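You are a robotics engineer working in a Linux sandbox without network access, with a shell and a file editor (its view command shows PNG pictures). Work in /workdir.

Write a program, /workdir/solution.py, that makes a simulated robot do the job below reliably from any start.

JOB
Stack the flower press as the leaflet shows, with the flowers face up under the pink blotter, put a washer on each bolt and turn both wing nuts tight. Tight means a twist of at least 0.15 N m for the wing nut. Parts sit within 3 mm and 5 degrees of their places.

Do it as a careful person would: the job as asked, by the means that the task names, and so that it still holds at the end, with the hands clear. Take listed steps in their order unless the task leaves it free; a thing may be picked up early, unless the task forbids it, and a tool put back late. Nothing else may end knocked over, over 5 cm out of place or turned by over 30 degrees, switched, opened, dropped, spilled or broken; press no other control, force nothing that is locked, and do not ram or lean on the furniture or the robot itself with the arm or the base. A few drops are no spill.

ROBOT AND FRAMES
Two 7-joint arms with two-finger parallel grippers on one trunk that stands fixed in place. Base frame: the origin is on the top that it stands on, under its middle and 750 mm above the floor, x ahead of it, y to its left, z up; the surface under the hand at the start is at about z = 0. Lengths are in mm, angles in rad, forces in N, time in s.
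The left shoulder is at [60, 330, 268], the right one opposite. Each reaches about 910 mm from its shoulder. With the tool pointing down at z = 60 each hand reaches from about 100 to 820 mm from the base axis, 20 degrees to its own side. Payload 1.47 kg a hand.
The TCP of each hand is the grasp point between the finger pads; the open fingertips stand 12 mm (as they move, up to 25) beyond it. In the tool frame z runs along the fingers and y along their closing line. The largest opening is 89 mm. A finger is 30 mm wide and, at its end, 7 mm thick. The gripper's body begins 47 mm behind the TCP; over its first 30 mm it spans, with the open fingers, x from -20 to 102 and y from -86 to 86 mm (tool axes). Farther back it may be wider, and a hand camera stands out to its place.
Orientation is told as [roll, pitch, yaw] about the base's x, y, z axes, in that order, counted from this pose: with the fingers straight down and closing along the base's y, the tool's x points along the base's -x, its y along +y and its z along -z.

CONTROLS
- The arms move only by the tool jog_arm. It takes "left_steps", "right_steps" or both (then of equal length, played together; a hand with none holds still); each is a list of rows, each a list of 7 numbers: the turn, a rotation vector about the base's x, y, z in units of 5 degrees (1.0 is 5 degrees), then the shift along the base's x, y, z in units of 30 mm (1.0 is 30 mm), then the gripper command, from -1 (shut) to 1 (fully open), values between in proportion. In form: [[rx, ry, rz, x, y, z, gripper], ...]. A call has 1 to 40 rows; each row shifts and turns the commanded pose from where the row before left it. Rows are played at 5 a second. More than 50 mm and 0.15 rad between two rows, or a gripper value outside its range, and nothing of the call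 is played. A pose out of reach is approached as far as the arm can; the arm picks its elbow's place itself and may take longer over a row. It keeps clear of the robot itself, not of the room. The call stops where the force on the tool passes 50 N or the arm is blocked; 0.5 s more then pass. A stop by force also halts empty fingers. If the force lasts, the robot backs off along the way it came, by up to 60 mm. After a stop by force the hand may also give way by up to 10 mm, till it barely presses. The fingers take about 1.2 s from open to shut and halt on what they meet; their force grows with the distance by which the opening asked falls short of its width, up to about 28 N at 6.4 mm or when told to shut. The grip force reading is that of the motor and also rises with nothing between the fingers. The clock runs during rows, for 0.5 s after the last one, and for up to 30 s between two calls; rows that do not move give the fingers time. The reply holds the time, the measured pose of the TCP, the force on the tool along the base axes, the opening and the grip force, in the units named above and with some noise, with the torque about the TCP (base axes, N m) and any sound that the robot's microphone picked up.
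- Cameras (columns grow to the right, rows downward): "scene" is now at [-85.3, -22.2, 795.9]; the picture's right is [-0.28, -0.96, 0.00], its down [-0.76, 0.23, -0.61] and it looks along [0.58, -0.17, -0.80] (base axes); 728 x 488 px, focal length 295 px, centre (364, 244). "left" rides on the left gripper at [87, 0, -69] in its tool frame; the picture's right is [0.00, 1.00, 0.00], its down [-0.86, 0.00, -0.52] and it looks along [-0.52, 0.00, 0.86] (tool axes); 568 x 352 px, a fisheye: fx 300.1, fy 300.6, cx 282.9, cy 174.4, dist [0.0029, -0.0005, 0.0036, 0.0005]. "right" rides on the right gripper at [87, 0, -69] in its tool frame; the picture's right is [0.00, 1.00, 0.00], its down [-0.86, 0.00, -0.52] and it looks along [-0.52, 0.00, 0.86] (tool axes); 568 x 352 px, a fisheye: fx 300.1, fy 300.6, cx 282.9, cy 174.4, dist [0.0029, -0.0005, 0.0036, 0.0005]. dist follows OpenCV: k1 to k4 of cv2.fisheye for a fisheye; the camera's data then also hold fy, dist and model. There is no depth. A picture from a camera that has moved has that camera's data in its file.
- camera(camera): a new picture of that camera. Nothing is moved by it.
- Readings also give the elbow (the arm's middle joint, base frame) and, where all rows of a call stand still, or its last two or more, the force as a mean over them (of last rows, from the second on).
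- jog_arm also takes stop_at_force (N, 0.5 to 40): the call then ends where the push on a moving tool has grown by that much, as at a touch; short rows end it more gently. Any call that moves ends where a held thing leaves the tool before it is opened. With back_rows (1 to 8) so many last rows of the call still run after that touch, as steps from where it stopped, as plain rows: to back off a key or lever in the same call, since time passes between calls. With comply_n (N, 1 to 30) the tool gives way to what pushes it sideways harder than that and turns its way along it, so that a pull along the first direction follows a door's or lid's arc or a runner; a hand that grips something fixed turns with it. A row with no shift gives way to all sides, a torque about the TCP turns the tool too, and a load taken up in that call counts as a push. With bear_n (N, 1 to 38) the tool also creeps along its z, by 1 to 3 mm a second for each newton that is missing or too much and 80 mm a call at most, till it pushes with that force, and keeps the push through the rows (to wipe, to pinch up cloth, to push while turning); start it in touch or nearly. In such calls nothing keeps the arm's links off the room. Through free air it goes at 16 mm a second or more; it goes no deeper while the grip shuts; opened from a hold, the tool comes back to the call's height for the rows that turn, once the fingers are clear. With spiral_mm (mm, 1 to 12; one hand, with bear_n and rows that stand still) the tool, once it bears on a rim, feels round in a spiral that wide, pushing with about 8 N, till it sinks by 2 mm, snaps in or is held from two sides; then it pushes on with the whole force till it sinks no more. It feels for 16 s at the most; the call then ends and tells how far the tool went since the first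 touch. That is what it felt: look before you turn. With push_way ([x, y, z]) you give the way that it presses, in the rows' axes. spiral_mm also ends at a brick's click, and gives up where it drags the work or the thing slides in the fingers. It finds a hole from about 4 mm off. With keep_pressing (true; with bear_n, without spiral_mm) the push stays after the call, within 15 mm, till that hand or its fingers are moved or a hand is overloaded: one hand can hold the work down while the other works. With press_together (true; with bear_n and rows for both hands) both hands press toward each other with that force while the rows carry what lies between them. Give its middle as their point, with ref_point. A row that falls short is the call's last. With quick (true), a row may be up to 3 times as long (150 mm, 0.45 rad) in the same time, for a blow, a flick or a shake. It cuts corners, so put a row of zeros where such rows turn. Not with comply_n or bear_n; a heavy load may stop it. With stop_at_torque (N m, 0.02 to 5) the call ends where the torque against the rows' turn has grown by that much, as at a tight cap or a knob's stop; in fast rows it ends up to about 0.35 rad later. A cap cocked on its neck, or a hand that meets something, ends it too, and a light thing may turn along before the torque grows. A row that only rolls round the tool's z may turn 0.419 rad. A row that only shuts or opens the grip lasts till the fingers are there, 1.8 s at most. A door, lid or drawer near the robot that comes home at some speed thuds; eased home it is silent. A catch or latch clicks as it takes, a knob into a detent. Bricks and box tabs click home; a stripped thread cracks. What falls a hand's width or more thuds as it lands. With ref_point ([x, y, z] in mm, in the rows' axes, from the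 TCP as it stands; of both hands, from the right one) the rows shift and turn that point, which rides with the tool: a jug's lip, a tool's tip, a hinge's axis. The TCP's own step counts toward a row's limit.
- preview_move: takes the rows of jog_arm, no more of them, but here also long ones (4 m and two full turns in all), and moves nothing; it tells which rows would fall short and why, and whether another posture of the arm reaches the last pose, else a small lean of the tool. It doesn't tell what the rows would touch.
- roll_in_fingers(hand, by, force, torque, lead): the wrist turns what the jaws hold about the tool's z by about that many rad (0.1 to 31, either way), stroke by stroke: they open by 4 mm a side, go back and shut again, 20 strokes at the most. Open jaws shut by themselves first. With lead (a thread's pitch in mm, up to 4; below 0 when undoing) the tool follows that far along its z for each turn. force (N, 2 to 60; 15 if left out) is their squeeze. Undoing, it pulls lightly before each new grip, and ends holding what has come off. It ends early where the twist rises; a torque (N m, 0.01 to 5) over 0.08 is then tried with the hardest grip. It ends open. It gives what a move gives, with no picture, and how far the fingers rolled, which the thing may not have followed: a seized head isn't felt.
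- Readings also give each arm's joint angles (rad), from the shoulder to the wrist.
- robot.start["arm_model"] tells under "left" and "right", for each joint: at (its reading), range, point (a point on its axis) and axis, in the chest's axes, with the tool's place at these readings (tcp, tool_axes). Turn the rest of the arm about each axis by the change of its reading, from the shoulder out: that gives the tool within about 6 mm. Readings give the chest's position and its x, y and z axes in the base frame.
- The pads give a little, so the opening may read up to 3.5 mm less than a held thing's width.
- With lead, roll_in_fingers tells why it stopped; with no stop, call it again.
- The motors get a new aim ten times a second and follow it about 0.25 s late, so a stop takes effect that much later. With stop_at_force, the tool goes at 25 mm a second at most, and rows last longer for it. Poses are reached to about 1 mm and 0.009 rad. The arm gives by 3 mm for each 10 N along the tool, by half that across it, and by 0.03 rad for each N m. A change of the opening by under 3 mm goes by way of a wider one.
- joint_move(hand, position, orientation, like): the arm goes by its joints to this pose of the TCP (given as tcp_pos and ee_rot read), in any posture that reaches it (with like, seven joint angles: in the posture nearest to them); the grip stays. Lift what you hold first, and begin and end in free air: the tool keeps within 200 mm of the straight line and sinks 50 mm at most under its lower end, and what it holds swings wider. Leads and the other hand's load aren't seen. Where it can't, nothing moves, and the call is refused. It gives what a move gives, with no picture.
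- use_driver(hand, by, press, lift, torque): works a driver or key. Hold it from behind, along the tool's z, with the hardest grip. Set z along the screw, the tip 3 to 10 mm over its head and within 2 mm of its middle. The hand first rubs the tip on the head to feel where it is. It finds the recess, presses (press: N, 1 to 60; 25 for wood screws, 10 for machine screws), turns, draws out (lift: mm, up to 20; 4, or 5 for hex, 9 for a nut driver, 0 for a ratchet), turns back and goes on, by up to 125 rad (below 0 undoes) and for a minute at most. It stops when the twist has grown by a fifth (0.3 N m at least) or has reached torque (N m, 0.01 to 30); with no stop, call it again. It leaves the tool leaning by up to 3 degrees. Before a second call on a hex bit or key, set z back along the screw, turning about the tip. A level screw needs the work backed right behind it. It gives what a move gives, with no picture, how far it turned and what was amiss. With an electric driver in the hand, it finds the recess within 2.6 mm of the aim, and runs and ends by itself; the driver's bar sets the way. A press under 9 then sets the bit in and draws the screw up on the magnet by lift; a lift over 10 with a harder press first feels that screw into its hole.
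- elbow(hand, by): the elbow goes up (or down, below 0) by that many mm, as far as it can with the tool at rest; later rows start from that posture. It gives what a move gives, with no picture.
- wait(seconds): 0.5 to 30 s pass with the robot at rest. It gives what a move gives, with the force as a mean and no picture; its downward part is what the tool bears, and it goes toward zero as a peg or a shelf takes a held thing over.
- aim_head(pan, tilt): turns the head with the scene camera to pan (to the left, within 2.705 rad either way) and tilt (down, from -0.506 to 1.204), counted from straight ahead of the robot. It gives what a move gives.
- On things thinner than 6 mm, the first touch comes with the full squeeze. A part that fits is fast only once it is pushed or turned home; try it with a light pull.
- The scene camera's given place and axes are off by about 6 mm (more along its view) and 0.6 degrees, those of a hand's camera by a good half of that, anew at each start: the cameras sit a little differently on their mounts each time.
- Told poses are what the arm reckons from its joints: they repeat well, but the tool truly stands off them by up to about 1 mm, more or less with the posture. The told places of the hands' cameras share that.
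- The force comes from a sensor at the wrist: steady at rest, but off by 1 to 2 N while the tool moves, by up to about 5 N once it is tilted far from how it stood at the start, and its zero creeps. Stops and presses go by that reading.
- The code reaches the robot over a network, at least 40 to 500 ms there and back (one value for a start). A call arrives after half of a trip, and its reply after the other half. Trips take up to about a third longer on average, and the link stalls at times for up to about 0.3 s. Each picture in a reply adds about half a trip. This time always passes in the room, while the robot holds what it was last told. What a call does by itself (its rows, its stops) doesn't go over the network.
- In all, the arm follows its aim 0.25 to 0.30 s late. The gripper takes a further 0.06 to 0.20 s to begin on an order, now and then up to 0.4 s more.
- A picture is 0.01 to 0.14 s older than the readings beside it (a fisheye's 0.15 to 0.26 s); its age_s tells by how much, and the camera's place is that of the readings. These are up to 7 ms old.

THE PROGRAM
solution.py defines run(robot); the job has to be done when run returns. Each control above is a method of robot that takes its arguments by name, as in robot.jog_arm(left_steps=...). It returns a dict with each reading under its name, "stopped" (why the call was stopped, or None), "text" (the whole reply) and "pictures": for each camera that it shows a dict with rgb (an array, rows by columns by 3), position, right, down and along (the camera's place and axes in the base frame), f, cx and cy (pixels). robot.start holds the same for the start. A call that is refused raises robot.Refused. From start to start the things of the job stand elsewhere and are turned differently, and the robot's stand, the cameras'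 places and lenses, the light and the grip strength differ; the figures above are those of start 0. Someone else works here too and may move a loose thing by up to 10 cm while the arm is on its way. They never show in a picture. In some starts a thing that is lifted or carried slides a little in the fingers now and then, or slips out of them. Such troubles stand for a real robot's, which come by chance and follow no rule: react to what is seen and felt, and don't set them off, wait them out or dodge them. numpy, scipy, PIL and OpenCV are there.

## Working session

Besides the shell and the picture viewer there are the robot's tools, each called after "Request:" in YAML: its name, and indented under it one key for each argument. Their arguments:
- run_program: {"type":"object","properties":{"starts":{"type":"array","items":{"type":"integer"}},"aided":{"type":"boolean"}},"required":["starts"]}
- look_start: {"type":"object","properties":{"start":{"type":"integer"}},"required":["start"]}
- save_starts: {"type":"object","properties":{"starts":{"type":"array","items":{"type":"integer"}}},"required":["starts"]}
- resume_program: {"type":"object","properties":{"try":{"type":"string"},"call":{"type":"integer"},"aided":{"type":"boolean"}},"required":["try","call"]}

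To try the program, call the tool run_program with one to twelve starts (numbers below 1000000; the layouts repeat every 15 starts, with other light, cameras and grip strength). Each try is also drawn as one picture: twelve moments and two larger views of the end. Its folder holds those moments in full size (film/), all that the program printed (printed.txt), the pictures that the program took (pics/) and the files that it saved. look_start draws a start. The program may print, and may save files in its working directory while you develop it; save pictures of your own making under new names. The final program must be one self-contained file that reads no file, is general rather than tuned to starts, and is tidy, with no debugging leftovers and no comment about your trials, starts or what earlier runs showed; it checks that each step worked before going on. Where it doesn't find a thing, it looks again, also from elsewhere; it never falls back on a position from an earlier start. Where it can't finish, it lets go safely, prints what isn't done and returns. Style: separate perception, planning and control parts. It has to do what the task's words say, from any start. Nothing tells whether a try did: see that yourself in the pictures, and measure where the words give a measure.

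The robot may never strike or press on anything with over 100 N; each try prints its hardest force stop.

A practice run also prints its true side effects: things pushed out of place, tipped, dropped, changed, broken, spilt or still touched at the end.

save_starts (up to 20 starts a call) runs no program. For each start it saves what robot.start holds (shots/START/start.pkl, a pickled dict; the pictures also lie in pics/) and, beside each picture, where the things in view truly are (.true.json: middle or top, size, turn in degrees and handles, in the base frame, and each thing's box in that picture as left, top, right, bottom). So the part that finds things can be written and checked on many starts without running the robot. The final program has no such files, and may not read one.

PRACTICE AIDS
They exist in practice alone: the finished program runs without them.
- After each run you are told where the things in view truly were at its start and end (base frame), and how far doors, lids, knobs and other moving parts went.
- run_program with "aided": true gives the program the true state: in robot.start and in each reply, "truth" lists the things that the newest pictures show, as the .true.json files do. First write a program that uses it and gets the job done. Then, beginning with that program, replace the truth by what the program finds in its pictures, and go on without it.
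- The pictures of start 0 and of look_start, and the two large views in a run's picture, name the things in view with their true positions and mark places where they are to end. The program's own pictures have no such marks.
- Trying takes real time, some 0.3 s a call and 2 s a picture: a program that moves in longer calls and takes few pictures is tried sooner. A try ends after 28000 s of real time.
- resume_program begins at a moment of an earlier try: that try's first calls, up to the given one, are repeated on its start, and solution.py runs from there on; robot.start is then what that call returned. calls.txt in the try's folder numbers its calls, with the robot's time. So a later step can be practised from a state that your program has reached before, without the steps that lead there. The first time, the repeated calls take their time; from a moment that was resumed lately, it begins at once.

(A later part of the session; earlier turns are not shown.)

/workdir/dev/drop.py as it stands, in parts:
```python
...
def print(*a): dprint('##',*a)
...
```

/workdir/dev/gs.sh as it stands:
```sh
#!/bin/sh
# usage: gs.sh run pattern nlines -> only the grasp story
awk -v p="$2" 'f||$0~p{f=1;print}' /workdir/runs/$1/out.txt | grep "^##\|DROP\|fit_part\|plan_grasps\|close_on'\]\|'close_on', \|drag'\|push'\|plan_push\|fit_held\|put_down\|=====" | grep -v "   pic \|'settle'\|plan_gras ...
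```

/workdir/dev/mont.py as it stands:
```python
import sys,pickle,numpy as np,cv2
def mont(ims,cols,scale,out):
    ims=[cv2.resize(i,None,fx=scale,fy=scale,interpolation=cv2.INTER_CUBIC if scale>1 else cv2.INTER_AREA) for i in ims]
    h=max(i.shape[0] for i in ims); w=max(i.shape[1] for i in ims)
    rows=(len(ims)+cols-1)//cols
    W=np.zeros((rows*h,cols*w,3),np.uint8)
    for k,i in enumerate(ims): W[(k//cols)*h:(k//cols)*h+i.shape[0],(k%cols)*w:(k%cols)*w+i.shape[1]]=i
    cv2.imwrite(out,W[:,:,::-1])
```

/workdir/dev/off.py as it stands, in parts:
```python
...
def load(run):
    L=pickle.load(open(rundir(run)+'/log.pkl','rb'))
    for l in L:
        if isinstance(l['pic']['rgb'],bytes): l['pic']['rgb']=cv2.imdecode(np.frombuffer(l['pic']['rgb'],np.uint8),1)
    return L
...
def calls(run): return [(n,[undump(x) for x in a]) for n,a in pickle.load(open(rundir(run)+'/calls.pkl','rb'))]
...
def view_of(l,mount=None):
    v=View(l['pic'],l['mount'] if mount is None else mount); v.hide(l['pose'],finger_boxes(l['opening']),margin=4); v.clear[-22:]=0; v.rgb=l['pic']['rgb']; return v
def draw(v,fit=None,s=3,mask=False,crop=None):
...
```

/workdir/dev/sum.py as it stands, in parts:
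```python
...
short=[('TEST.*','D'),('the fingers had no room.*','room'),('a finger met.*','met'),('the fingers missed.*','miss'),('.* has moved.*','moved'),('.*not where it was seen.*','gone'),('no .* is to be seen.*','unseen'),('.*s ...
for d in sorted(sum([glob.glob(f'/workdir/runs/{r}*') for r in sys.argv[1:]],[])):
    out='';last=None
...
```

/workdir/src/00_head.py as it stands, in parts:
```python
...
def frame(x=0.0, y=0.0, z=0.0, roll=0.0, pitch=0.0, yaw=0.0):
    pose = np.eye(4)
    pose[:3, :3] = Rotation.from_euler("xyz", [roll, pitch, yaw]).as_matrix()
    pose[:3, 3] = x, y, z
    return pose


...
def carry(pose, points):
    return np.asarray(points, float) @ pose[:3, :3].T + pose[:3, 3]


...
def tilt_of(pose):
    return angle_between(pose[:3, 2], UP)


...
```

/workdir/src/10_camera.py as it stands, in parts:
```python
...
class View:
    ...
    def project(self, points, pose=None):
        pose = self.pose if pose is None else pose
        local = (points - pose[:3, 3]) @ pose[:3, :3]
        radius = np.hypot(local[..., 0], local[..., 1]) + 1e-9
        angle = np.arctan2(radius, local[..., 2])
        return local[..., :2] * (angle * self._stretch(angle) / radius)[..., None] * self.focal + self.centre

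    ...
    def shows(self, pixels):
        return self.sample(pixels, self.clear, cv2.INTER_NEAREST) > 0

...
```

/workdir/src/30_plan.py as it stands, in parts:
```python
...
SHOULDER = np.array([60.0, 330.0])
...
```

Request:
run_program:
  starts: [60,61,62,63,64,66,68,69,70,71,73,74]
  aided: true

```text
start 60: the program ran to its end; ended at 2313 s after 760 calls; force stops 0; side effects: none; picture: runs/019_start60/film.png
truly, at the start (base frame, mm): flower press base middle [344.0, 52.0, 35.0], turned -76.0 degrees; corrugated spacer middle [534.0, -170.0, 18.0], turned 89.0 degrees; flower blotter middle [367.0, 222.0, 18.0], turned 89.0 degrees; plain blotter middle [453.0, 221.0, 18.0], turned 89.0 degrees; corrugated spacer middle [362.0, -168.0, 18.0], turned 89.0 degrees; flower press top middle [448.0, -169.0, 21.0], turned 89.0 degrees; thick washer middle [520.0, -25.0, 17.0], turned 89.0 degrees; thick washer middle [521.0, 75.0, 17.0], turned 89.0 degrees; wing nut middle [554.0, 236.0, 17.0], turned -30.0 degrees; wing nut middle [630.0, 97.0, 9.0], turned 175.0 degrees; press leaflet middle [175.0, 60.0, 133.0], turned 90.0 degrees; pressing board middle [450.0, 26.0, 9.0], turned 89.0 degrees
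truly, at the end (base frame, mm): flower press base middle [420.0, 26.0, 35.0], turned -91.0 degrees; corrugated spacer middle [534.0, -170.0, 18.0], turned 89.0 degrees; flower blotter middle [477.0, 90.0, 17.0], turned 90.0 degrees; plain blotter middle [453.0, 221.0, 18.0], turned 89.0 degrees; corrugated spacer middle [420.0, 26.0, 24.0], turned 89.0 degrees; flower press top middle [448.0, -169.0, 21.0], turned 89.0 degrees; thick washer middle [520.0, -25.0, 17.0], turned 89.0 degrees; thick washer middle [521.0, 75.0, 17.0], turned 89.0 degrees; wing nut middle [554.0, 236.0, 17.0], turned -30.0 degrees; wing nut middle [630.0, 97.0, 9.0], turned 175.0 degrees; press leaflet middle [175.0, 60.0, 133.0], turned 90.0 degrees; pressing board middle [450.0, 26.0, 9.0], turned 89.0 degrees

start 61: the program ran to its end; ended at 4954 s after 2725 calls; force stops 0; side effects: none; picture: runs/019_start61/film.png
truly, at the start (base frame, mm): flower press base middle [384.0, 58.0, 35.0], turned -150.0 degrees; corrugated spacer middle [536.0, -135.0, 18.0], turned 90.0 degrees; flower blotter middle [364.0, 255.0, 18.0], turned 90.0 degrees; plain blotter middle [450.0, 255.0, 18.0], turned 90.0 degrees; corrugated spacer middle [364.0, -135.0, 18.0], turned 90.0 degrees; flower press top middle [450.0, -135.0, 21.0], turned 90.0 degrees; thick washer middle [520.0, 10.0, 17.0], turned 90.0 degrees; thick washer middle [520.0, 110.0, 17.0], turned 90.0 degrees; wing nut middle [610.0, 34.0, 9.0], turned 139.0 degrees; wing nut middle [297.0, 242.0, 9.0], turned -71.0 degrees; press leaflet middle [181.0, -7.0, 133.0], turned 93.0 degrees; pressing board middle [450.0, 60.0, 9.0], turned 90.0 degrees
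truly, at the end (base frame, mm): flower press base middle [420.0, 59.0, 35.0], turned 89.0 degrees; corrugated spacer middle [419.0, 59.0, 36.0], turned 88.0 degrees; flower blotter middle [419.0, 58.0, 28.0], turned 88.0 degrees; plain blotter middle [419.0, 59.0, 32.0], turned 88.0 degrees; corrugated spacer middle [419.0, 59.0, 24.0], turned 89.0 degrees; flower press top middle [419.0, 58.0, 42.0], turned 89.0 degrees; thick washer middle [419.0, -3.0, 49.0], turned 25.0 degrees; thick washer middle [420.0, 120.0, 49.0], turned -53.0 degrees; wing nut middle [418.0, -3.0, 65.0], turned 8.0 degrees; wing nut middle [421.0, 121.0, 65.0], turned 114.0 degrees; pressing board middle [450.0, 60.0, 9.0], turned 90.0 degrees

start 62: the program ran to its end; ended at 1148 s after 636 calls; force stops 0; side effects: none; picture: runs/019_start62/film.png
truly, at the start (base frame, mm): flower press base middle [412.0, -13.0, 35.0], turned 20.0 degrees; corrugated spacer middle [564.0, -231.0, 18.0], turned 93.0 degrees; flower blotter middle [369.0, 148.0, 18.0], turned 93.0 degrees; plain blotter middle [455.0, 153.0, 18.0], turned 93.0 degrees; corrugated spacer middle [392.0, -241.0, 18.0], turned 93.0 degrees; flower press top middle [478.0, -236.0, 21.0], turned 93.0 degrees; thick washer middle [539.0, -87.0, 17.0], turned 93.0 degrees; thick washer middle [533.0, 13.0, 17.0], turned 93.0 degrees; wing nut middle [552.0, -48.0, 17.0], turned 35.0 degrees; wing nut middle [592.0, 111.0, 10.0], turned -151.0 degrees; pressing board middle [466.0, -42.0, 9.0], turned 93.0 degrees; press leaflet middle [188.0, -28.0, 133.0], turned 89.0 degrees
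truly, at the end (base frame, mm): flower press base middle [436.0, -44.0, 35.0], turned 91.0 degrees; corrugated spacer middle [436.0, -45.0, 36.0], turned 90.0 degrees; flower blotter middle [436.0, -45.0, 28.0], turned 91.0 degrees; plain blotter middle [436.0, -45.0, 32.0], turned 91.0 degrees; corrugated spacer middle [436.0, -45.0, 24.0], turned 91.0 degrees; flower press top middle [436.0, -44.0, 42.0], turned 90.0 degrees; thick washer middle [437.0, -107.0, 49.0], turned 110.0 degrees; thick washer middle [435.0, 18.0, 49.0], turned 62.0 degrees; wing nut middle [435.0, 18.0, 65.0], turned 7.0 degrees; wing nut middle [437.0, -106.0, 65.0], turned -14.0 degrees; pressing board middle [466.0, -42.0, 9.0], turned 93.0 degrees; press leaflet middle [188.0, -28.0, 133.0], turned 89.0 degrees

start 63: the program ran to its end; ended at 1893 s after 1094 calls; force stops 0; side effects: none; picture: runs/019_start63/film.png
truly, at the start (base frame, mm): flower press base middle [374.0, -75.0, 35.0], turned -28.0 degrees; corrugated spacer middle [536.0, -235.0, 18.0], turned 90.0 degrees; flower blotter middle [364.0, 155.0, 18.0], turned 90.0 degrees; plain blotter middle [450.0, 155.0, 18.0], turned 90.0 degrees; corrugated spacer middle [364.0, -235.0, 18.0], turned 90.0 degrees; flower press top middle [450.0, -235.0, 21.0], turned 90.0 degrees; thick washer middle [520.0, -90.0, 17.0], turned 90.0 degrees; thick washer middle [520.0, 10.0, 17.0], turned 90.0 degrees; wing nut middle [357.0, 32.0, 17.0], turned -84.0 degrees; wing nut middle [605.0, 15.0, 9.0], turned 111.0 degrees; press leaflet middle [179.0, 41.0, 133.0], turned 90.0 degrees; pressing board middle [450.0, -40.0, 9.0], turned 90.0 degrees
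truly, at the end (base frame, mm): flower press base middle [420.0, -11.0, 35.0], turned 90.0 degrees; corrugated spacer middle [420.0, -11.0, 36.0], turned 89.0 degrees; flower blotter middle [420.0, -10.0, 28.0], turned 89.0 degrees; plain blotter middle [420.0, -10.0, 32.0], turned 90.0 degrees; corrugated spacer middle [421.0, -11.0, 24.0], turned 89.0 degrees; flower press top middle [420.0, -10.0, 42.0], turned 90.0 degrees; thick washer middle [420.0, -72.0, 49.0], turned 62.0 degrees; thick washer middle [420.0, 52.0, 49.0], turned 125.0 degrees; wing nut middle [420.0, 51.0, 65.0], turned -171.0 degrees; wing nut middle [420.0, -73.0, 65.0], turned -179.0 degrees; pressing board middle [450.0, -40.0, 9.0], turned 90.0 degrees; press leaflet middle [179.0, 41.0, 133.0], turned 90.0 degrees

start 64: the program ran to its end; ended at 1392 s after 878 calls; force stops 0; side effects: none; picture: runs/019_start64/film.png
truly, at the start (base frame, mm): flower press base middle [595.0, 139.0, 32.0], turned 82.0 degrees; corrugated spacer middle [536.0, -285.0, 18.0], turned 90.0 degrees; flower blotter middle [364.0, 105.0, 18.0], turned 90.0 degrees; plain blotter middle [450.0, 105.0, 18.0], turned 90.0 degrees; corrugated spacer middle [364.0, -285.0, 18.0], turned 90.0 degrees; flower press top middle [450.0, -285.0, 21.0], turned 90.0 degrees; thick washer middle [520.0, -140.0, 17.0], turned 90.0 degrees; thick washer middle [520.0, -40.0, 17.0], turned 90.0 degrees; wing nut middle [613.0, -14.0, 9.0], turned -57.0 degrees; wing nut middle [465.0, -107.0, 17.0], turned 147.0 degrees; press leaflet middle [204.0, 16.0, 133.0], turned 88.0 degrees; pressing board middle [450.0, -90.0, 9.0], turned 90.0 degrees
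truly, at the end (base frame, mm): flower press base middle [419.0, -119.0, 35.0], turned 88.0 degrees; corrugated spacer middle [420.0, -119.0, 36.0], turned 88.0 degrees; flower blotter middle [420.0, -119.0, 28.0], turned 88.0 degrees; plain blotter middle [418.0, -119.0, 32.0], turned 88.0 degrees; corrugated spacer middle [420.0, -119.0, 24.0], turned 88.0 degrees; flower press top middle [419.0, -118.0, 42.0], turned 88.0 degrees; thick washer middle [417.0, -181.0, 49.0], turned 71.0 degrees; thick washer middle [421.0, -57.0, 49.0], turned 38.0 degrees; wing nut middle [417.0, -181.0, 65.0], turned 167.0 degrees; wing nut middle [422.0, -57.0, 65.0], turned 98.0 degrees; pressing board middle [450.0, -90.0, 9.0], turned 90.0 degrees; press leaflet middle [204.0, 16.0, 133.0], turned 88.0 degrees

start 66: the program ran to its end; ended at 3067 s after 1144 calls; force stops 0; side effects: none; picture: runs/019_start66/film.png
truly, at the start (base frame, mm): flower press base middle [393.0, -18.0, 35.0], turned -3.0 degrees; corrugated spacer middle [536.0, -237.0, 18.0], turned 89.0 degrees; flower blotter middle [372.0, 156.0, 18.0], turned 89.0 degrees; plain blotter middle [458.0, 154.0, 18.0], turned 89.0 degrees; corrugated spacer middle [364.0, -234.0, 18.0], turned 89.0 degrees; flower press top middle [450.0, -235.0, 21.0], turned 89.0 degrees; thick washer middle [523.0, -92.0, 17.0], turned 89.0 degrees; thick washer middle [525.0, 8.0, 17.0], turned 89.0 degrees; wing nut middle [548.0, 171.0, 17.0], turned 73.0 degrees; wing nut middle [621.0, 71.0, 9.0], turned 86.0 degrees; pressing board middle [454.0, -41.0, 9.0], turned 89.0 degrees; press leaflet middle [181.0, 0.0, 133.0], turned 88.0 degrees
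truly, at the end (base frame, mm): flower press base middle [425.0, -40.0, 35.0], turned 88.0 degrees; corrugated spacer middle [425.0, -41.0, 36.0], turned 88.0 degrees; flower blotter middle [424.0, -40.0, 28.0], turned 88.0 degrees; plain blotter middle [425.0, -41.0, 32.0], turned 88.0 degrees; corrugated spacer middle [425.0, -40.0, 24.0], turned 88.0 degrees; flower press top middle [425.0, -41.0, 42.0], turned 88.0 degrees; thick washer middle [427.0, 22.0, 49.0], turned 40.0 degrees; thick washer middle [431.0, 70.0, 16.0], turned 62.0 degrees; wing nut middle [548.0, 171.0, 17.0], turned 73.0 degrees; wing nut middle [621.0, 71.0, 9.0], turned 86.0 degrees; pressing board middle [454.0, -41.0, 9.0], turned 89.0 degrees

start 68: the program ran to its end; ended at 4548 s after 2755 calls; force stops 0; side effects: none; picture: runs/019_start68/film.png
truly, at the start (base frame, mm): flower press base middle [425.0, 122.0, 35.0], turned -168.0 degrees; corrugated spacer middle [544.0, -126.0, 18.0], turned 90.0 degrees; flower blotter middle [373.0, 265.0, 18.0], turned 90.0 degrees; plain blotter middle [459.0, 264.0, 18.0], turned 90.0 degrees; corrugated spacer middle [372.0, -125.0, 18.0], turned 90.0 degrees; flower press top middle [458.0, -126.0, 21.0], turned 90.0 degrees; thick washer middle [528.0, 19.0, 17.0], turned 90.0 degrees; thick washer middle [528.0, 119.0, 17.0], turned 90.0 degrees; wing nut middle [265.0, 345.0, 9.0], turned -117.0 degrees; wing nut middle [516.0, 208.0, 17.0], turned 127.0 degrees; press leaflet middle [189.0, 6.0, 133.0], turned 93.0 degrees; pressing board middle [458.0, 69.0, 9.0], turned 90.0 degrees
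truly, at the end (base frame, mm): flower press base middle [428.0, 39.0, 35.0], turned 90.0 degrees; corrugated spacer middle [428.0, 39.0, 36.0], turned 90.0 degrees; flower blotter middle [427.0, 39.0, 28.0], turned 90.0 degrees; plain blotter middle [428.0, 39.0, 32.0], turned 90.0 degrees; corrugated spacer middle [427.0, 39.0, 24.0], turned 90.0 degrees; flower press top middle [428.0, 39.0, 42.0], turned 90.0 degrees; thick washer middle [427.0, -23.0, 49.0], turned 78.0 degrees; thick washer middle [429.0, 101.0, 49.0], turned 87.0 degrees; wing nut middle [265.0, 345.0, 9.0], turned -117.0 degrees; wing nut middle [532.0, 167.0, 17.0], turned -1.0 degrees; pressing board middle [458.0, 69.0, 9.0], turned 90.0 degrees; press leaflet middle [189.0, 6.0, 133.0], turned 93.0 degrees

start 69: the program ran to its end; ended at 2722 s after 1223 calls; force stops 0; side effects: none; picture: runs/019_start69/film.png
truly, at the start (base frame, mm): flower press base middle [404.0, 18.0, 35.0], turned 175.0 degrees; corrugated spacer middle [536.0, -135.0, 18.0], turned 90.0 degrees; flower blotter middle [364.0, 255.0, 18.0], turned 90.0 degrees; plain blotter middle [450.0, 255.0, 18.0], turned 90.0 degrees; corrugated spacer middle [364.0, -135.0, 18.0], turned 90.0 degrees; flower press top middle [450.0, -135.0, 21.0], turned 90.0 degrees; thick washer middle [520.0, 10.0, 17.0], turned 90.0 degrees; thick washer middle [520.0, 110.0, 17.0], turned 90.0 degrees; wing nut middle [618.0, 157.0, 9.0], turned 157.0 degrees; wing nut middle [613.0, 363.0, 9.0], turned -128.0 degrees; pressing board middle [450.0, 60.0, 9.0], turned 90.0 degrees; press leaflet middle [189.0, -34.0, 133.0], turned 89.0 degrees
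truly, at the end (base frame, mm): flower press base middle [359.0, 31.0, 35.0], turned 90.0 degrees; corrugated spacer middle [359.0, 31.0, 36.0], turned 89.0 degrees; flower blotter middle [359.0, 32.0, 28.0], turned 89.0 degrees; plain blotter middle [359.0, 31.0, 32.0], turned 89.0 degrees; corrugated spacer middle [359.0, 32.0, 24.0], turned 89.0 degrees; flower press top middle [359.0, 32.0, 42.0], turned 90.0 degrees; thick washer middle [509.0, 16.0, 16.0], turned 56.0 degrees; thick washer middle [359.0, 94.0, 49.0], turned -152.0 degrees; wing nut middle [618.0, 157.0, 9.0], turned 157.0 degrees; pressing board middle [450.0, 60.0, 9.0], turned 90.0 degrees; press leaflet middle [189.0, -34.0, 133.0], turned 89.0 degrees

start 70: the program ran to its end; ended at 3544 s after 1898 calls; force stops 0; side effects: none; picture: runs/019_start70/film.png
truly, at the start (base frame, mm): flower press base middle [427.0, 49.0, 35.0], turned 11.0 degrees; corrugated spacer middle [562.0, -107.0, 18.0], turned 92.0 degrees; flower blotter middle [374.0, 276.0, 18.0], turned 92.0 degrees; plain blotter middle [460.0, 279.0, 18.0], turned 92.0 degrees; corrugated spacer middle [390.0, -114.0, 18.0], turned 92.0 degrees; flower press top middle [476.0, -110.0, 21.0], turned 92.0 degrees; thick washer middle [540.0, 37.0, 17.0], turned 92.0 degrees; thick washer middle [536.0, 137.0, 17.0], turned 92.0 degrees; wing nut middle [380.0, 142.0, 17.0], turned -29.0 degrees; wing nut middle [306.0, 44.0, 9.0], turned 73.0 degrees; pressing board middle [468.0, 84.0, 9.0], turned 92.0 degrees; press leaflet middle [173.0, 23.0, 133.0], turned 92.0 degrees
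truly, at the end (base frame, mm): flower press base middle [432.0, 81.0, 37.0], turned -83.0 degrees; corrugated spacer middle [431.0, 81.0, 38.0], turned 97.0 degrees; flower blotter middle [431.0, 81.0, 30.0], turned 97.0 degrees; plain blotter middle [431.0, 82.0, 34.0], turned 97.0 degrees; corrugated spacer middle [431.0, 81.0, 26.0], turned 97.0 degrees; flower press top middle [432.0, 80.0, 44.0], turned 97.0 degrees; thick washer middle [424.0, 142.0, 52.0], turned 84.0 degrees; wing nut middle [380.0, 142.0, 17.0], turned -29.0 degrees; wing nut middle [306.0, 44.0, 9.0], turned 73.0 degrees; pressing board middle [468.0, 84.0, 9.0], turned 92.0 degrees; press leaflet middle [173.0, 23.0, 133.0], turned 92.0 degrees

start 71: the program ran to its end; ended at 2805 s after 1019 calls; force stops 0; side effects: none; picture: runs/019_start71/film.png
truly, at the start (base frame, mm): flower press base middle [485.0, -90.0, 35.0], turned -80.0 degrees; corrugated spacer middle [570.0, -251.0, 18.0], turned 95.0 degrees; flower blotter middle [366.0, 124.0, 18.0], turned 95.0 degrees; plain blotter middle [452.0, 131.0, 18.0], turned 95.0 degrees; corrugated spacer middle [398.0, -265.0, 18.0], turned 95.0 degrees; flower press top middle [484.0, -258.0, 21.0], turned 95.0 degrees; thick washer middle [542.0, -107.0, 17.0], turned 95.0 degrees; thick washer middle [533.0, -8.0, 17.0], turned 95.0 degrees; wing nut middle [583.0, 31.0, 17.0], turned 175.0 degrees; wing nut middle [513.0, 221.0, 17.0], turned 163.0 degrees; press leaflet middle [182.0, -42.0, 133.0], turned 95.0 degrees; pressing board middle [468.0, -63.0, 9.0], turned 95.0 degrees
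truly, at the end (base frame, mm): flower press base middle [439.0, -65.0, 35.0], turned -86.0 degrees; corrugated spacer middle [438.0, -64.0, 36.0], turned 94.0 degrees; flower blotter middle [438.0, -65.0, 28.0], turned 94.0 degrees; plain blotter middle [439.0, -64.0, 32.0], turned 94.0 degrees; corrugated spacer middle [438.0, -64.0, 24.0], turned 94.0 degrees; flower press top middle [438.0, -65.0, 42.0], turned 94.0 degrees; thick washer middle [432.0, -128.0, 55.0], turned 91.0 degrees; thick washer middle [434.0, -2.0, 49.0], turned 146.0 degrees; wing nut middle [583.0, 31.0, 17.0], turned 175.0 degrees; wing nut middle [513.0, 221.0, 17.0], turned 163.0 degrees; pressing board middle [468.0, -63.0, 9.0], turned 95.0 degrees; press leaflet middle [182.0, -42.0, 133.0], turned 95.0 degrees

start 73: the program ran to its end; ended at 1414 s after 826 calls; force stops 0; side effects: none; picture: runs/019_start73/film.png
truly, at the start (base frame, mm): flower press base middle [415.0, 10.0, 35.0], turned 90.0 degrees; corrugated spacer middle [536.0, -185.0, 18.0], turned 90.0 degrees; flower blotter middle [364.0, 205.0, 18.0], turned 90.0 degrees; plain blotter middle [450.0, 205.0, 18.0], turned 90.0 degrees; corrugated spacer middle [364.0, -185.0, 18.0], turned 90.0 degrees; flower press top middle [450.0, -185.0, 21.0], turned 90.0 degrees; thick washer middle [520.0, -40.0, 17.0], turned 90.0 degrees; thick washer middle [520.0, 60.0, 17.0], turned 90.0 degrees; wing nut middle [317.0, 17.0, 12.0], turned -155.0 degrees; wing nut middle [474.0, 60.0, 17.0], turned -133.0 degrees; press leaflet middle [178.0, -7.0, 133.0], turned 89.0 degrees; pressing board middle [450.0, 10.0, 9.0], turned 90.0 degrees
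truly, at the end (base frame, mm): flower press base middle [393.0, 11.0, 35.0], turned 84.0 degrees; corrugated spacer middle [393.0, 12.0, 36.0], turned 84.0 degrees; flower blotter middle [393.0, 12.0, 28.0], turned 84.0 degrees; plain blotter middle [393.0, 12.0, 32.0], turned 84.0 degrees; corrugated spacer middle [393.0, 12.0, 24.0], turned 83.0 degrees; flower press top middle [393.0, 12.0, 42.0], turned 84.0 degrees; thick washer middle [386.0, -50.0, 49.0], turned 27.0 degrees; thick washer middle [399.0, 73.0, 49.0], turned 47.0 degrees; wing nut middle [387.0, -50.0, 65.0], turned 5.0 degrees; wing nut middle [400.0, 73.0, 65.0], turned -74.0 degrees; pressing board middle [450.0, 10.0, 9.0], turned 90.0 degrees

start 74: the program ran to its end; ended at 1562 s after 906 calls; force stops 0; side effects: none; picture: runs/019_start74/film.png
truly, at the start (base frame, mm): flower press base middle [385.0, -104.0, 35.0], turned 100.0 degrees; corrugated spacer middle [537.0, -287.0, 18.0], turned 90.0 degrees; flower blotter middle [363.0, 102.0, 18.0], turned 90.0 degrees; plain blotter middle [449.0, 103.0, 18.0], turned 90.0 degrees; corrugated spacer middle [365.0, -288.0, 18.0], turned 90.0 degrees; flower press top middle [451.0, -287.0, 21.0], turned 90.0 degrees; thick washer middle [521.0, -142.0, 17.0], turned 90.0 degrees; thick washer middle [520.0, -42.0, 17.0], turned 90.0 degrees; wing nut middle [611.0, 34.0, 9.0], turned 18.0 degrees; wing nut middle [488.0, 237.0, 9.0], turned 105.0 degrees; press leaflet middle [204.0, -47.0, 133.0], turned 92.0 degrees; pressing board middle [450.0, -92.0, 9.0], turned 90.0 degrees
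truly, at the end (base frame, mm): flower press base middle [381.0, -93.0, 35.0], turned 90.0 degrees; flower blotter middle [381.0, -93.0, 28.0], turned 90.0 degrees; plain blotter middle [381.0, -93.0, 32.0], turned 90.0 degrees; corrugated spacer middle [380.0, -94.0, 24.0], turned 90.0 degrees; flower press top middle [381.0, -94.0, 42.0], turned 90.0 degrees; thick washer middle [381.0, -155.0, 49.0], turned 91.0 degrees; thick washer middle [381.0, -31.0, 49.0], turned 164.0 degrees; wing nut middle [381.0, -31.0, 65.0], turned -107.0 degrees; wing nut middle [381.0, -155.0, 65.0], turned 174.0 degrees; pressing board middle [450.0, -92.0, 9.0], turned 90.0 degrees; press leaflet middle [208.0, -47.0, 133.0], turned 93.0 degrees
```

```bash
cd /workdir; python dev/sum.py 019 | sed 's/\[The press is stacked and tight.\]/OK/; s/^019_start//' | cut -c1-620
```

```text
60  |layer 2, flower blotter: D room unseen unseen unseen unseen unseen unseen unseen unseen unseen unseen unseen unseen unseen unseen unseen unseen unseen unseen unseen unseen unseen unseen [Not done: layer 2, the flower blotter; layer 3, the pink ]  ['real 5232']
61  |placing base: D |layer 1, spacer: D p |layer 4, spacer: D |layer 5, top: D p |left washer: D D miss |right washer: D miss |left nut: SLIP D p p p p unsq p p p p unsq p p p p unsq p D p p p p unsq p p p p unsq p p SLIP p p p p SLIP p p p SLIP p p p p unsq p p p p unsq p p p p unsq p p p p unsq p p p p unsq p p p p unsq p p p p unsq p p SLIP [Letting go: the left hand was stopped in row 1 (left hand] p p SLIP met p |right nut: SLIP SLIP [Letting go: the right hand was stopped in row 2 (right ha] D p |last look: OK  ['real 6059']
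62  |layer 1, spacer: D p |left washer: D |right washer: D D |left nut: D D |right nut: D |last look: OK  ['real 1331']
63  |placing base: D |layer 2, flower blotter: D room room |left washer: D p SLIP [Letting go: the washer slipped out of the fingers.] moved D |right washer: D D |left nut: D D |right nut: D SLIP [Letting go: the left hand was stopped in row 1 (left hand] p room p p SLIP p D |last look: OK  ['real 2477']
64  |placing base: D |layer 4, spacer: D met met p |layer 5, top: gone |left washer: D |right washer: D |left nut: D D p room p |right nut: D D p |last look: OK  ['real 1866']
66  |layer 4, spacer: D room room room p |left washer: D D |right washer: unseen unseen unseen unseen unseen unseen unseen unseen unseen unseen unseen unseen unseen unseen unseen unseen unseen unseen unseen unseen unseen unseen unseen unseen [Not done: the right washer; starting the left nut; starti]  ['real 6272']
68  |placing base: D |left washer: D p room |right washer: D D |left nut: moved D p p p p unsq p p p p unsq p p p p unsq p p p p unsq p p SLIP [Letting go: the left hand was stopped in row 3 (left hand] p p p p unsq p p p p unsq p SLIP p p p p unsq p p p p unsq p p p p unsq p p p p unsq p p p SLIP p p p p SLIP p p p p unsq p p p p unsq p p p p unsq p p p p unsq p p p p unsq p p p p unsq p p p p unsq p p p p SLIP [Not done: starting the left nut; starting the right nut; ]  ['real 5882']
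69  |layer 1, spacer: D |layer 2, flower blotter: D |layer 5, top: D room p |left washer: D p D p room |right washer: D unseen unseen unseen unseen unseen unseen unseen unseen unseen unseen unseen unseen unseen unseen gone unseen gone unseen unseen unseen unseen gone unseen [Not done: the right washer; starting the left nut; starti]  ['real 5888']
70  |placing base: D |layer 2, flower blotter: SLIP room p |layer 4, spacer: D |layer 5, top: D room room |left washer: D D p the base does not lie where it was put. noton bolts p [Letting go: the washer slipped out of the fingers.] SLIP bolts p moved bolts p noton SLIP [Letting go: the left hand was stopped in row 1 (left hand] bolts p noton miss [Letting go: the left hand was stopped in row 3 (left hand] miss noton noton noton bolts p noton noton noton noton noton [Not done: the left washer; the right washer; starting the]  ['real 6568']
71  |layer 1, spacer: D room room |left washer: D |right washer: D unseen unseen unseen unseen unseen unseen unseen unseen unseen unseen unseen unseen unseen unseen unseen unseen unseen unseen unseen unseen unseen unseen unseen [Not done: the right washer; starting the left nut; starti]  ['real 6096']
73  |layer 1, spacer: D p |layer 3, pink blotter: D |left washer: D |right washer: D D |left nut: D p D p |right nut: p D D p |last look: OK  ['real 1954']
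74  |placing base: D |layer 1, spacer: D room room |layer 2, flower blotter: D |left washer: D |right washer: D |left nut: D D |right nut: D p room the right hand was stopped in row 33 (right hand): the arm was blocked p p p D |last look: OK  ['real 2001']
```

```bash
cd /workdir; dev/gs.sh 019_start68 "DROP nut" 400 | grep "##\|fit_\|plan_put\|plan_grasps\|set_opening\|advance, put" | cut -c1-118 | head -26; echo;  dev/gs.sh 019_start61 "DROP nut" 400 | grep "##\|fit_\|plan_put\|plan_grasps\|advance, put" | cut -c1-118 | head -20
```

```text
##  TEST the nut was let fall.
 > fit_part #136 nut (486.3 53.7 25.8 | -178.9 0.4 -1.3) s0.81
 > plan_grasps #137 [[95.04, grasp (5.0 0.0 -13.3 | -180.0 14.6 -180.0) w12 o25 g0 sq0
   . 871 l n2 (492.5 53.3 39.3 | -1.3 -15.2 178.3) w12.5/6.2 F[-0.4, -1.7, 0.9] [set_opening, close_on]   
 > fit_held #139 nut (487.3 53.9 61.0 | -176.1 -1.1 -4.4) s0.98
 > plan_put_downs #140 [[75.80, (531.8 68.7 42.1 | -0.5 2.8 99.7)
   . 883 l n10 (531.5 68.5 43.6 | -0.5 3.0 99.9) w12.5/6.2 F[-0.6, -1.3, 1.2] [advance, put_down] {3.0} STOP
 > fit_part #141 nut (532.1 65.0 25.1 | 178.5 0.5 -79.3) s0.88
 > plan_grasps #142 [[87.93, grasp (-0.0 0.5 -8.5 | 180.0 -1.5 90.0) w32 o45 g1 sq0
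   . 910 l n2 (532.3 65.0 32.7 | -0.7 0.1 -169.9) w32.0/26.0 F[-0.5, -1.6, 0.9] [set_opening, close_on]   
 > fit_held #144 nut (531.5 65.6 60.3 | 179.8 -0.1 -79.7) s0.93
 > plan_put_downs #145 [[76.05, (532.9 69.3 32.7 | 0.3 -0.1 -139.5)
   . 919 l n10 (533.2 69.0 33.0 | 0.2 0.1 -139.6) w32.0/26.0 F[-0.6, -1.3, 1.1] [advance, put_down] {3.0} STOP
 > fit_part #146 nut (533.0 69.5 25.2 | 177.9 1.4 -49.8) s0.84
 > plan_grasps #147 [[88.66, grasp (-0.0 0.7 -8.7 | 180.0 -2.1 90.0) w32 o45 g1 sq0
   . 947 l n2 (533.6 69.7 32.9 | -1.5 0.0 -140.4) w32.0/26.0 F[-0.4, -1.8, 1.0] [set_opening, close_on]   
 > fit_held #149 nut (532.1 70.4 59.8 | 179.7 0.2 -50.3) s0.94
 > plan_put_downs #150 [[76.68, (533.1 69.7 34.9 | 4.4 -0.9 -156.1)
   . 956 l n10 (533.1 69.8 34.4 | 4.6 -1.2 -156.4) w32.0/26.0 F[-0.3, -1.4, 1.3] [advance, put_down] {3.0} STOP
 > fit_part #151 nut (532.5 68.3 24.7 | 179.0 0.7 -65.6) s0.87
 > plan_grasps #152 [[88.74, grasp (-0.0 0.4 -9.0 | 180.0 -1.0 90.0) w32 o45 g1 sq0
   . 984 l n2 (532.3 68.1 32.8 | -0.6 0.0 -155.9) w32.0/26.0 F[-0.4, -1.5, 0.8] [set_opening, close_on]   
 > fit_held #154 nut (531.0 69.3 60.0 | -179.9 0.1 -66.8) s0.94
 > plan_put_downs #155 [[75.81, (532.8 68.5 32.9 | 0.7 -0.1 -171.7)
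   . 994 l n10 (532.7 68.0 33.2 | 0.7 -0.1 -171.5) w32.0/26.0 F[-0.4, -1.3, 1.2] [advance, put_down] {3.0} STOP
##  the nut does not sit square in the fingers.

##  TEST the nut was let fall.
 > fit_part #174 nut (475.8 79.7 25.0 | 179.4 -0.7 178.0) s0.83
 > plan_grasps #175 [[95.05, grasp (-4.9 0.0 -13.4 | 180.0 14.3 0.0) w12 o25 g0 sq0
 > fit_held #177 nut (476.1 80.2 60.4 | -179.9 0.3 178.6) s0.95
 > plan_put_downs #178 [[76.24, (524.6 59.3 41.4 | 0.3 4.1 98.7)
   . 1342 l n10 (525.6 58.2 41.4 | 0.1 4.1 98.7) w12.5/6.2 F[0.8, 0.2, -1.2] [advance, put_down] {3.0} STOP
 > fit_part #179 nut (525.7 53.0 25.1 | 179.9 0.2 100.9) s0.92
 > plan_grasps #180 [[87.98, grasp (0.0 0.0 -8.4 | -180.0 0.1 -90.0) w32 o45 g1 sq0
 > fit_held #182 nut (526.0 53.4 60.5 | 180.0 0.3 101.1) s0.94
 > plan_put_downs #183 [[78.08, (523.9 59.0 33.1 | 0.8 -0.7 -124.8)
   . 1382 l n10 (523.9 58.7 32.8 | 0.8 -0.7 -124.9) w32.0/26.0 F[0.2, 0.3, 1.5] [advance, put_down] {3.0}  
 > fit_part #184 nut (523.9 58.8 25.3 | -179.8 0.2 145.1) s0.91
 > plan_grasps #185 [[88.63, grasp (0.0 -0.1 -8.2 | -180.0 -0.2 -90.0) w32 o45 g1 sq0
 > fit_held #187 nut (523.6 59.0 60.2 | 179.8 0.3 146.5) s0.93
 > plan_put_downs #188 [[77.62, (524.0 59.6 32.9 | 0.4 0.8 113.8)
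   . 1425 l n10 (524.1 59.9 32.7 | 0.4 0.9 114.0) w32.0/26.0 F[0.8, 0.5, -0.4] [advance, put_down] {3.0} STOP
 > fit_part #189 nut (523.7 59.0 25.0 | -180.0 0.6 23.8) s0.89
 > plan_grasps #190 [[88.29, grasp (0.0 -0.0 -8.7 | 180.0 -0.0 -90.0) w32 o45 g1 sq0
 > fit_held #192 nut (523.7 59.2 60.4 | 179.8 0.4 23.7) s0.95
 > plan_put_downs #193 [[78.06, (524.8 60.3 32.8 | 0.0 0.9 91.3)
```

```bash
cd /workdir; cat > /tmp/v1.py <<'EOF'
exec(open('/workdir/dev/off.py').read())
ims=[]
for run,pt,r in (('019_start66',(431,70,16),22),('019_start69',(509,16,16),22),('019_start71',(432,-128,55),22),('019_start60',(477,90,17),88)):
    L=load(run); C=calls(run); a=[a for n,a in C if n=='read_scene' and len(a[0])==8][-1]
    row=[]
    for k in a[0]:
        v=view_of(L[k]); u=v.project(np.array(pt,float)); row.append(cv2.resize(draw(v,None,s=4 if r<30 else 1,crop=(u[0],u[1],r)),(160,160)) if v.shows(u[None])[0] else np.zeros((160,160,3),np.uint8))
    ims.append(np.hstack(row))
cv2.imwrite('/tmp/o.png',np.vstack(ims)[...,::-1])
EOF
python /tmp/v1.py; dev/gs.sh 019_start70 "===== the left washer" 400 | grep -v "advance\|lift\|fit_held" | awk '/DROP/{n++}n>=2' | head -16 | cut -c1-130; grep -A400 "===== the left washer" runs/019_start70/out.txt | grep "read_press\|      washer" | head -12 | cut -c1-120
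```

```text
  DROP washer (440.6 142.3 106.1 | 0.1 -0.1 151.4)
##  TEST the washer was let fall.
 > fit_part #205 washer (412.6 151.7 9.0 | -0.0 0.0 -0.1) s0.95
 > plan_grasps #208 [[0.47, grasp (0.0 0.0 24.5 | 0.0 0.0 -0.0) w52 o65 g0 sq1
 > fit_part #209 PRESS (450.2 83.8 8.8 | 0.0 0.0 91.8) L5 w[] n[] s0.67
 > plan_grasps #210 [[0.48, grasp (-0.0 -0.0 24.5 | 0.0 0.0 0.0) w52 o65 g0 sq1
   . 1061 l n2 (450.8 83.9 33.3 | 0.2 0.1 91.5) w52.0/45.0 F[0.5, 0.4, -0.1] [set_opening, close_on]   
 > plan_put_downs #212 [[20.47, (436.7 83.5 32.5 | 0.2 0.1 92.3)
   . 1064 l n5 (436.7 83.8 42.3 | 0.2 0.1 92.4) w52.0/45.0 F[0.2, 0.2, -2.0] [put_down, pick_up]   
   . 1069 l n3 (436.4 83.9 61.3 | 0.2 0.1 92.4) w62.4/62.0 F[0.1, 0.5, -0.8] [put_down, pick_up]   
##  the base does not lie where it was put.
 > fit_part #218 washer (539.4 36.1 15.4 | -0.0 0.0 -0.0) s1.00
 > plan_grasps #219 [[6.07, grasp (0.0 -0.0 20.1 | 0.0 0.0 90.0) w18 o31 g0 sq1
   . 1176 l n2 (539.2 35.7 35.7 | -0.4 0.0 90.1) w16.3/13.5 F[0.1, 0.6, -0.4] [set_opening, close_on]   
##  it is not on the bolt.
 > fit_part #230 washer (433.2 145.7 50.3 | -0.0 0.0 0.1) s0.87
 > read_press #195 PRESS (450.7 84.1 8.0 | 0.0 0.0 92.0) L5 w[] n[] s0.92 cpu 0.2
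      washer (464.5 141.9 47.0 | -4.9 -0.2 0.0) s0.79
      washer (539.9 37.1 14.4 | -7.3 2.1 -0.1) s0.79
 > read_press #203 PRESS (450.5 83.9 8.0 | 0.0 0.0 92.1) L5 w[] n[] s0.93 cpu 0.2
      washer (540.2 37.0 14.3 | -2.6 0.6 -0.0) s0.82
      washer (412.0 152.5 7.5 | -9.4 -4.0 0.3) s0.73 cpu 6.2
 > read_press #213 None cpu 0.1
 > read_press #214 None cpu 0.1
      washer (539.9 37.0 14.3 | -4.3 0.4 -0.0) s0.83
      washer (539.7 36.8 13.8 | -0.6 -0.7 0.0) s0.80
 > read_press #217 None cpu 0.1
 > read_press #226 None cpu 0.1
```

View /tmp/o.png

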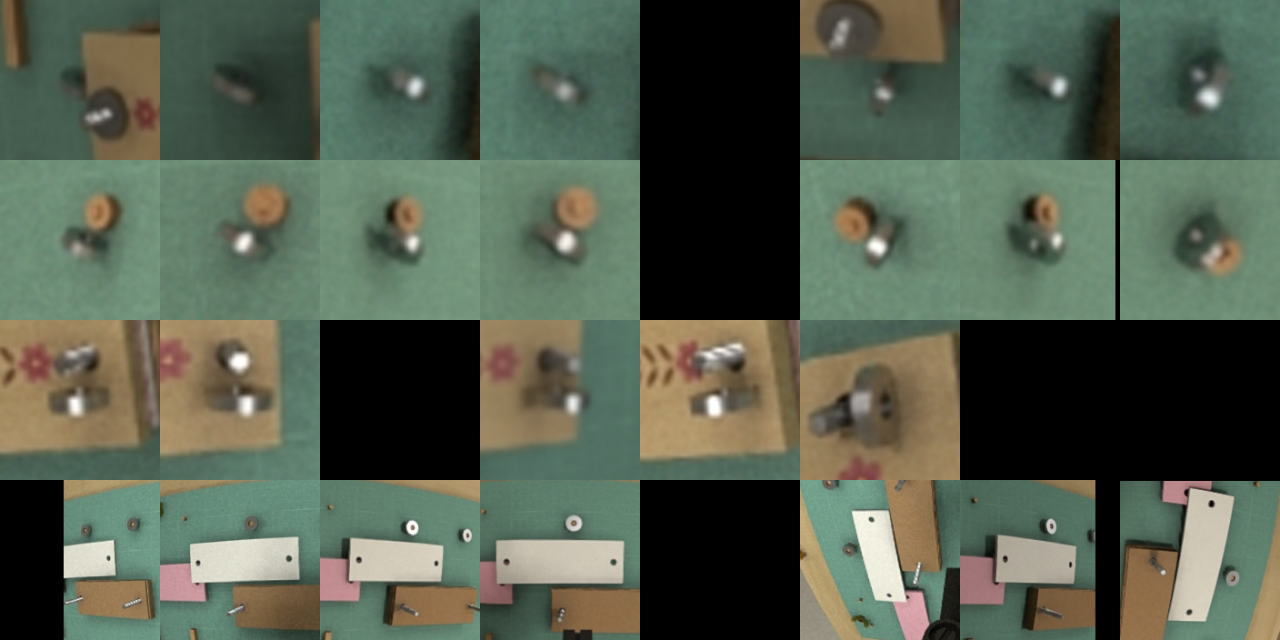

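```bash
cd /workdir; dev/gs.sh 019_start60 "DROP flower" 40 | grep -v "plan_grasps" | head -12 | cut -c1-140; grep -m1 -A14 "DROP flower" runs/019_start60/out.txt | grep PRESS;  cat > /tmp/v1.py <<'EOF'
exec(open('/workdir/dev/off.py').read())
L=load('019_start60'); C=calls('019_start60')
i=[i for i,(n,a) in enumerate(C) if n=='plan_pushes'][0]; k=[a for n,a in C[:i] if n=='fit_part'][-1][0]
k=k+[k[-1]+1,k[-1]+2]
cv2.imwrite('/tmp/o.png',np.hstack([cv2.resize(L[j]['pic']['rgb'][:,60:500],None,fx=.72,fy=.72) for j in k])[...,::-1])
EOF
python /tmp/v1.py; grep -B3 -A1 "arm was blocked" runs/019_start74/out.txt | cut -c1-420 | head -5
```

```text
  DROP flower blotter (428.9 89.9 94.2 | 0.0 0.0 89.2)
##  TEST the flower blotter was let fall.
 > fit_part #28 flower blotter (430.0 91.0 48.4 | 61.4 0.5 90.1) s0.93
 > plan_pushes #47 [[42.04, [(394.0 91.5 87.4 | 0.0 0.0 179.2), (448.0 90.8 87.4 | 0.0 0.0 179.2)]
 > plan_pushes #64 [[41.73, [(401.9 91.4 87.4 | 0.0 0.0 -90.8), (455.9 90.7 87.4 | 0.0 0.0 -90.8)]
   . 423 l n6 (395.1 90.9 111.2 | 0.0 0.1 179.5) w0.0/0.0 F[0.3, 0.3, -0.1] [push, pick_up]   
   . 427 l n7 (394.1 91.7 90.4 | 0.0 0.1 179.0) w0.0/0.0 F[0.4, 0.3, -0.2] [advance, push] {3.0}  
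   . 429 l n7 (393.8 91.6 85.5 | 0.0 0.1 179.0) w0.0/0.0 F[0.2, 0.4, -0.1] [advance, push] {2.0}  
   . 430 l n1 (394.0 91.7 87.2 | 0.0 0.1 179.0) w0.0/0.0 F[0.4, 0.3, -0.3] [lift, push]   
   . 434 l n18 (447.9 92.2 88.1 | 0.0 0.1 179.0) w0.0/0.0 F[0.3, 0.3, -0.2] [advance, push] {6.0}  
   . 436 l n1 (445.7 91.7 87.9 | 0.0 0.1 179.0) w0.0/0.0 F[0.2, 0.5, -0.1] [advance, push] {6.0}  
##  the fingers had no room at the flower blotter.
 > fit_part #230 nut (452.2 -75.4 13.8 | 83.6 -18.1 68.2) s0.79 cpu 1.0
 > plan_grasps #231 [[39.78, grasp (7.0 21.4 13.0 | 3.4 53.8 74.7) w30 o45 g1 sq0], [40.36, grasp (7.0 21.1 15.8 | 3.4 53.8 74.7) w30 o45 g1 sq0], [41.53, grasp (7.0 20.5 21.6 | 3.4 53.8 74.7) w30 o45 g1 sq0]] cpu 0.1
 > plan_grasps #232 [[35.21, grasp (5.9 17.0 21.8 | -2.2 -23.9 -107.1) w30 o45 g1 sq0], [37.21, grasp (5.9 17.0 21.8 | -2.2 -23.9 -107.1) w30 o41 g1 sq0], [37.52, grasp (6.3 18.0 24.1 | -2.2 -23.9 -107.1) w30 o45 g0 sq0]] cpu 0.1
   . 1250 r n33 (490.7 -89.8 59.5 | 1.1 59.5 -20.9) w44.8/45.0 F[-0.7, 0.3, -0.4] Tz-0.04 J1 9 ey -281 ['pick_up', 'fetch']  stopped in row 33 (right hand): the arm was blocked (upper arm on something outside); the  ['the right upper arm leant on something, up to 50 N', 'hardest press of base, trunk or arm so far: 50 N', 'stops so far: 1']
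## Trouble with starting the right nut: the right hand was stopped in row 33 (right hand): the arm was blocked (upper arm on something outside); the commanded pose is now the measured one.
```

View /tmp/o.png

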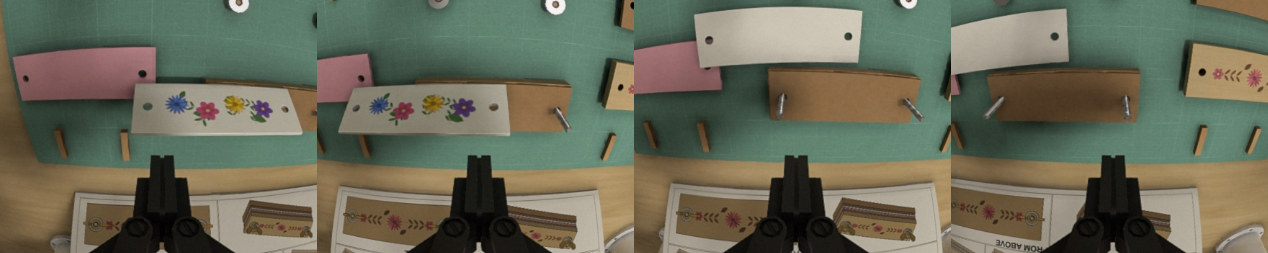

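```bash
cd /workdir; cat > dev/post.py <<'EOF'
exec(open('/workdir/dev/off.py').read())
import re
rows={'l':[],'r':[]}
for d in sorted(sum([glob.glob(f'/workdir/runs/{r}*') for r in sys.argv[1:]],[])):
    txt=open(d+'/out.txt').read(); m=re.search(r'leaf \(([-\d.]+) ([-\d.]+)',txt)
    for g in re.finditer(r"\n   \. \d+ ([lr]) n\d+ \(([^)]*)\).* J1 ([-\d]+) ey ([-\d]+) \['(\w+)'(.*)",txt):
        v=[float(x) for x in g[2].replace('|','').split()]; T=frame(*v[:3],*np.radians(v[3:])); s=1 if g[1]=='l' else -1
        w=carry(T,(0,0,247)); o=w[:2]-SHOULDER*(1,s)
        rows[g[1]].append((int(g[3]),int(g[4]),round(np.linalg.norm(o)),round(np.degrees(np.arctan2(o[1],o[0]))),round(w[2]),round(np.degrees(tilt_of(T))),d.split('/')[-1],float(m[2]),g[5],'leant' in g[6]))
for h,key in (('r',lambda r:r[0]),('r',lambda r:-r[2]),('l',lambda r:-r[2]),('l',lambda r:-r[0])):
    seen=set(); print(h,'J1 ey stretch azim wristz tilt')
    for r in sorted(rows[h],key=key):
        if r[6] not in seen and len(seen)<7: seen.add(r[6]); print('  ',r)
EOF
python dev/post.py 016 017 018 019; grep -l "leant" runs/*/out.txt; python - <<'EOF'
import cv2,glob
f=sorted(glob.glob('/workdir/runs/019_start74/film/*')); print(f)
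EOF
```

```text
r J1 ey stretch azim wristz tilt
   (-89, -369, 298, 24, 357, 53, '016_start4', 10.0, 'lift', False)
   (-60, -542, 450, 11, 342, 58, '018_start55', 18.0, 'lift', False)
   (-8, -340, 333, -6, 170, 60, '019_start63', 38.0, 'pick_up', False)
   (2, -307, 425, 18, 337, 59, '016_start10', 20.0, 'lift', False)
   (5, -318, 397, 14, 350, 0, '019_start64', 14.0, 'travel', False)
   (6, -294, 648, 14, 335, 60, '019_start74', -44.0, 'lift', False)
   (8, -343, 317, 8, 457, 2, '017_start33', 52.0, 'lift', False)
r J1 ey stretch azim wristz tilt
   (28, -201, 692, 28, 273, 30, '018_start55', 18.0, 'settle', False)
   (9, -281, 648, 14, 185, 60, '019_start74', -44.0, 'pick_up', True)
   (39, -190, 644, 34, 358, 0, '016_start4', 10.0, 'travel', False)
   (39, -191, 641, 34, 359, 0, '019_start64', 14.0, 'travel', False)
   (22, -241, 624, 24, 286, 23, '019_start63', 38.0, 'put_down', False)
   (39, -188, 619, 44, 340, 0, '016_start10', 20.0, 'travel', False)
   (45, -179, 618, 44, 340, 0, '017_start40', 24.0, 'travel', False)
l J1 ey stretch azim wristz tilt
   (17, 245, 705, -18, 274, 28, '018_start47', -30.0, 'settle', False)
   (16, 247, 704, -18, 274, 28, '019_start62', -14.0, 'pick_up', False)
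   (11, 275, 674, -13, 270, 29, '016_start2', -30.0, 'pick_up', False)
   (19, 244, 649, -20, 239, 43, '018_start58', -10.0, 'put_down', False)
   (45, 144, 649, -53, 287, 1, '019_start69', -24.0, 'advance', False)
   (20, 238, 646, -24, 269, 35, '018_start53', 8.0, 'pick_up', False)
   (32, 203, 641, -29, 297, 0, '018_start55', 18.0, 'pick_up', False)
l J1 ey stretch azim wristz tilt
   (101, 543, 306, 6, 212, 45, '017_start42', 0.0, 'advance', False)
   (73, 149, 586, -55, 350, 0, '017_start36', -2.0, 'travel', False)
   (72, 216, 496, -49, 350, 0, '018_start46', -16.0, 'travel', False)
   (71, 200, 518, -52, 349, 0, '018_start45', 66.0, 'travel', False)
   (70, 155, 587, -55, 360, 0, '018_start47', -30.0, 'travel', False)
   (70, 255, 476, -42, 387, 0, '019_start61', -10.0, 'travel', False)
   (70, 199, 522, -51, 350, 0, '019_start74', -44.0, 'travel', False)
runs/015_start3/out.txt
runs/018_start53/out.txt
runs/019_start74/out.txt
['/workdir/runs/019_start74/film/00_0s.png', '/workdir/runs/019_start74/film/01_53s.png', '/workdir/runs/019_start74/film/02_113s.png', '/workdir/runs/019_start74/film/03_165s.png', '/workdir/runs/019_start74/film/04_235s.png', '/workdir/runs/019_start74/film/05_379s.png', '/workdir/runs/019_start74/film/06_523s.png', '/workdir/runs/019_start74/film/07_804s.png', '/workdir/runs/019_start74/film/08_941s.png', '/workdir/runs/019_start74/film/09_1103s.png', '/workdir/runs/019_start74/film/10_1359s.png', '/workdir/runs/019_start74/film/11_1562s.png']
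```

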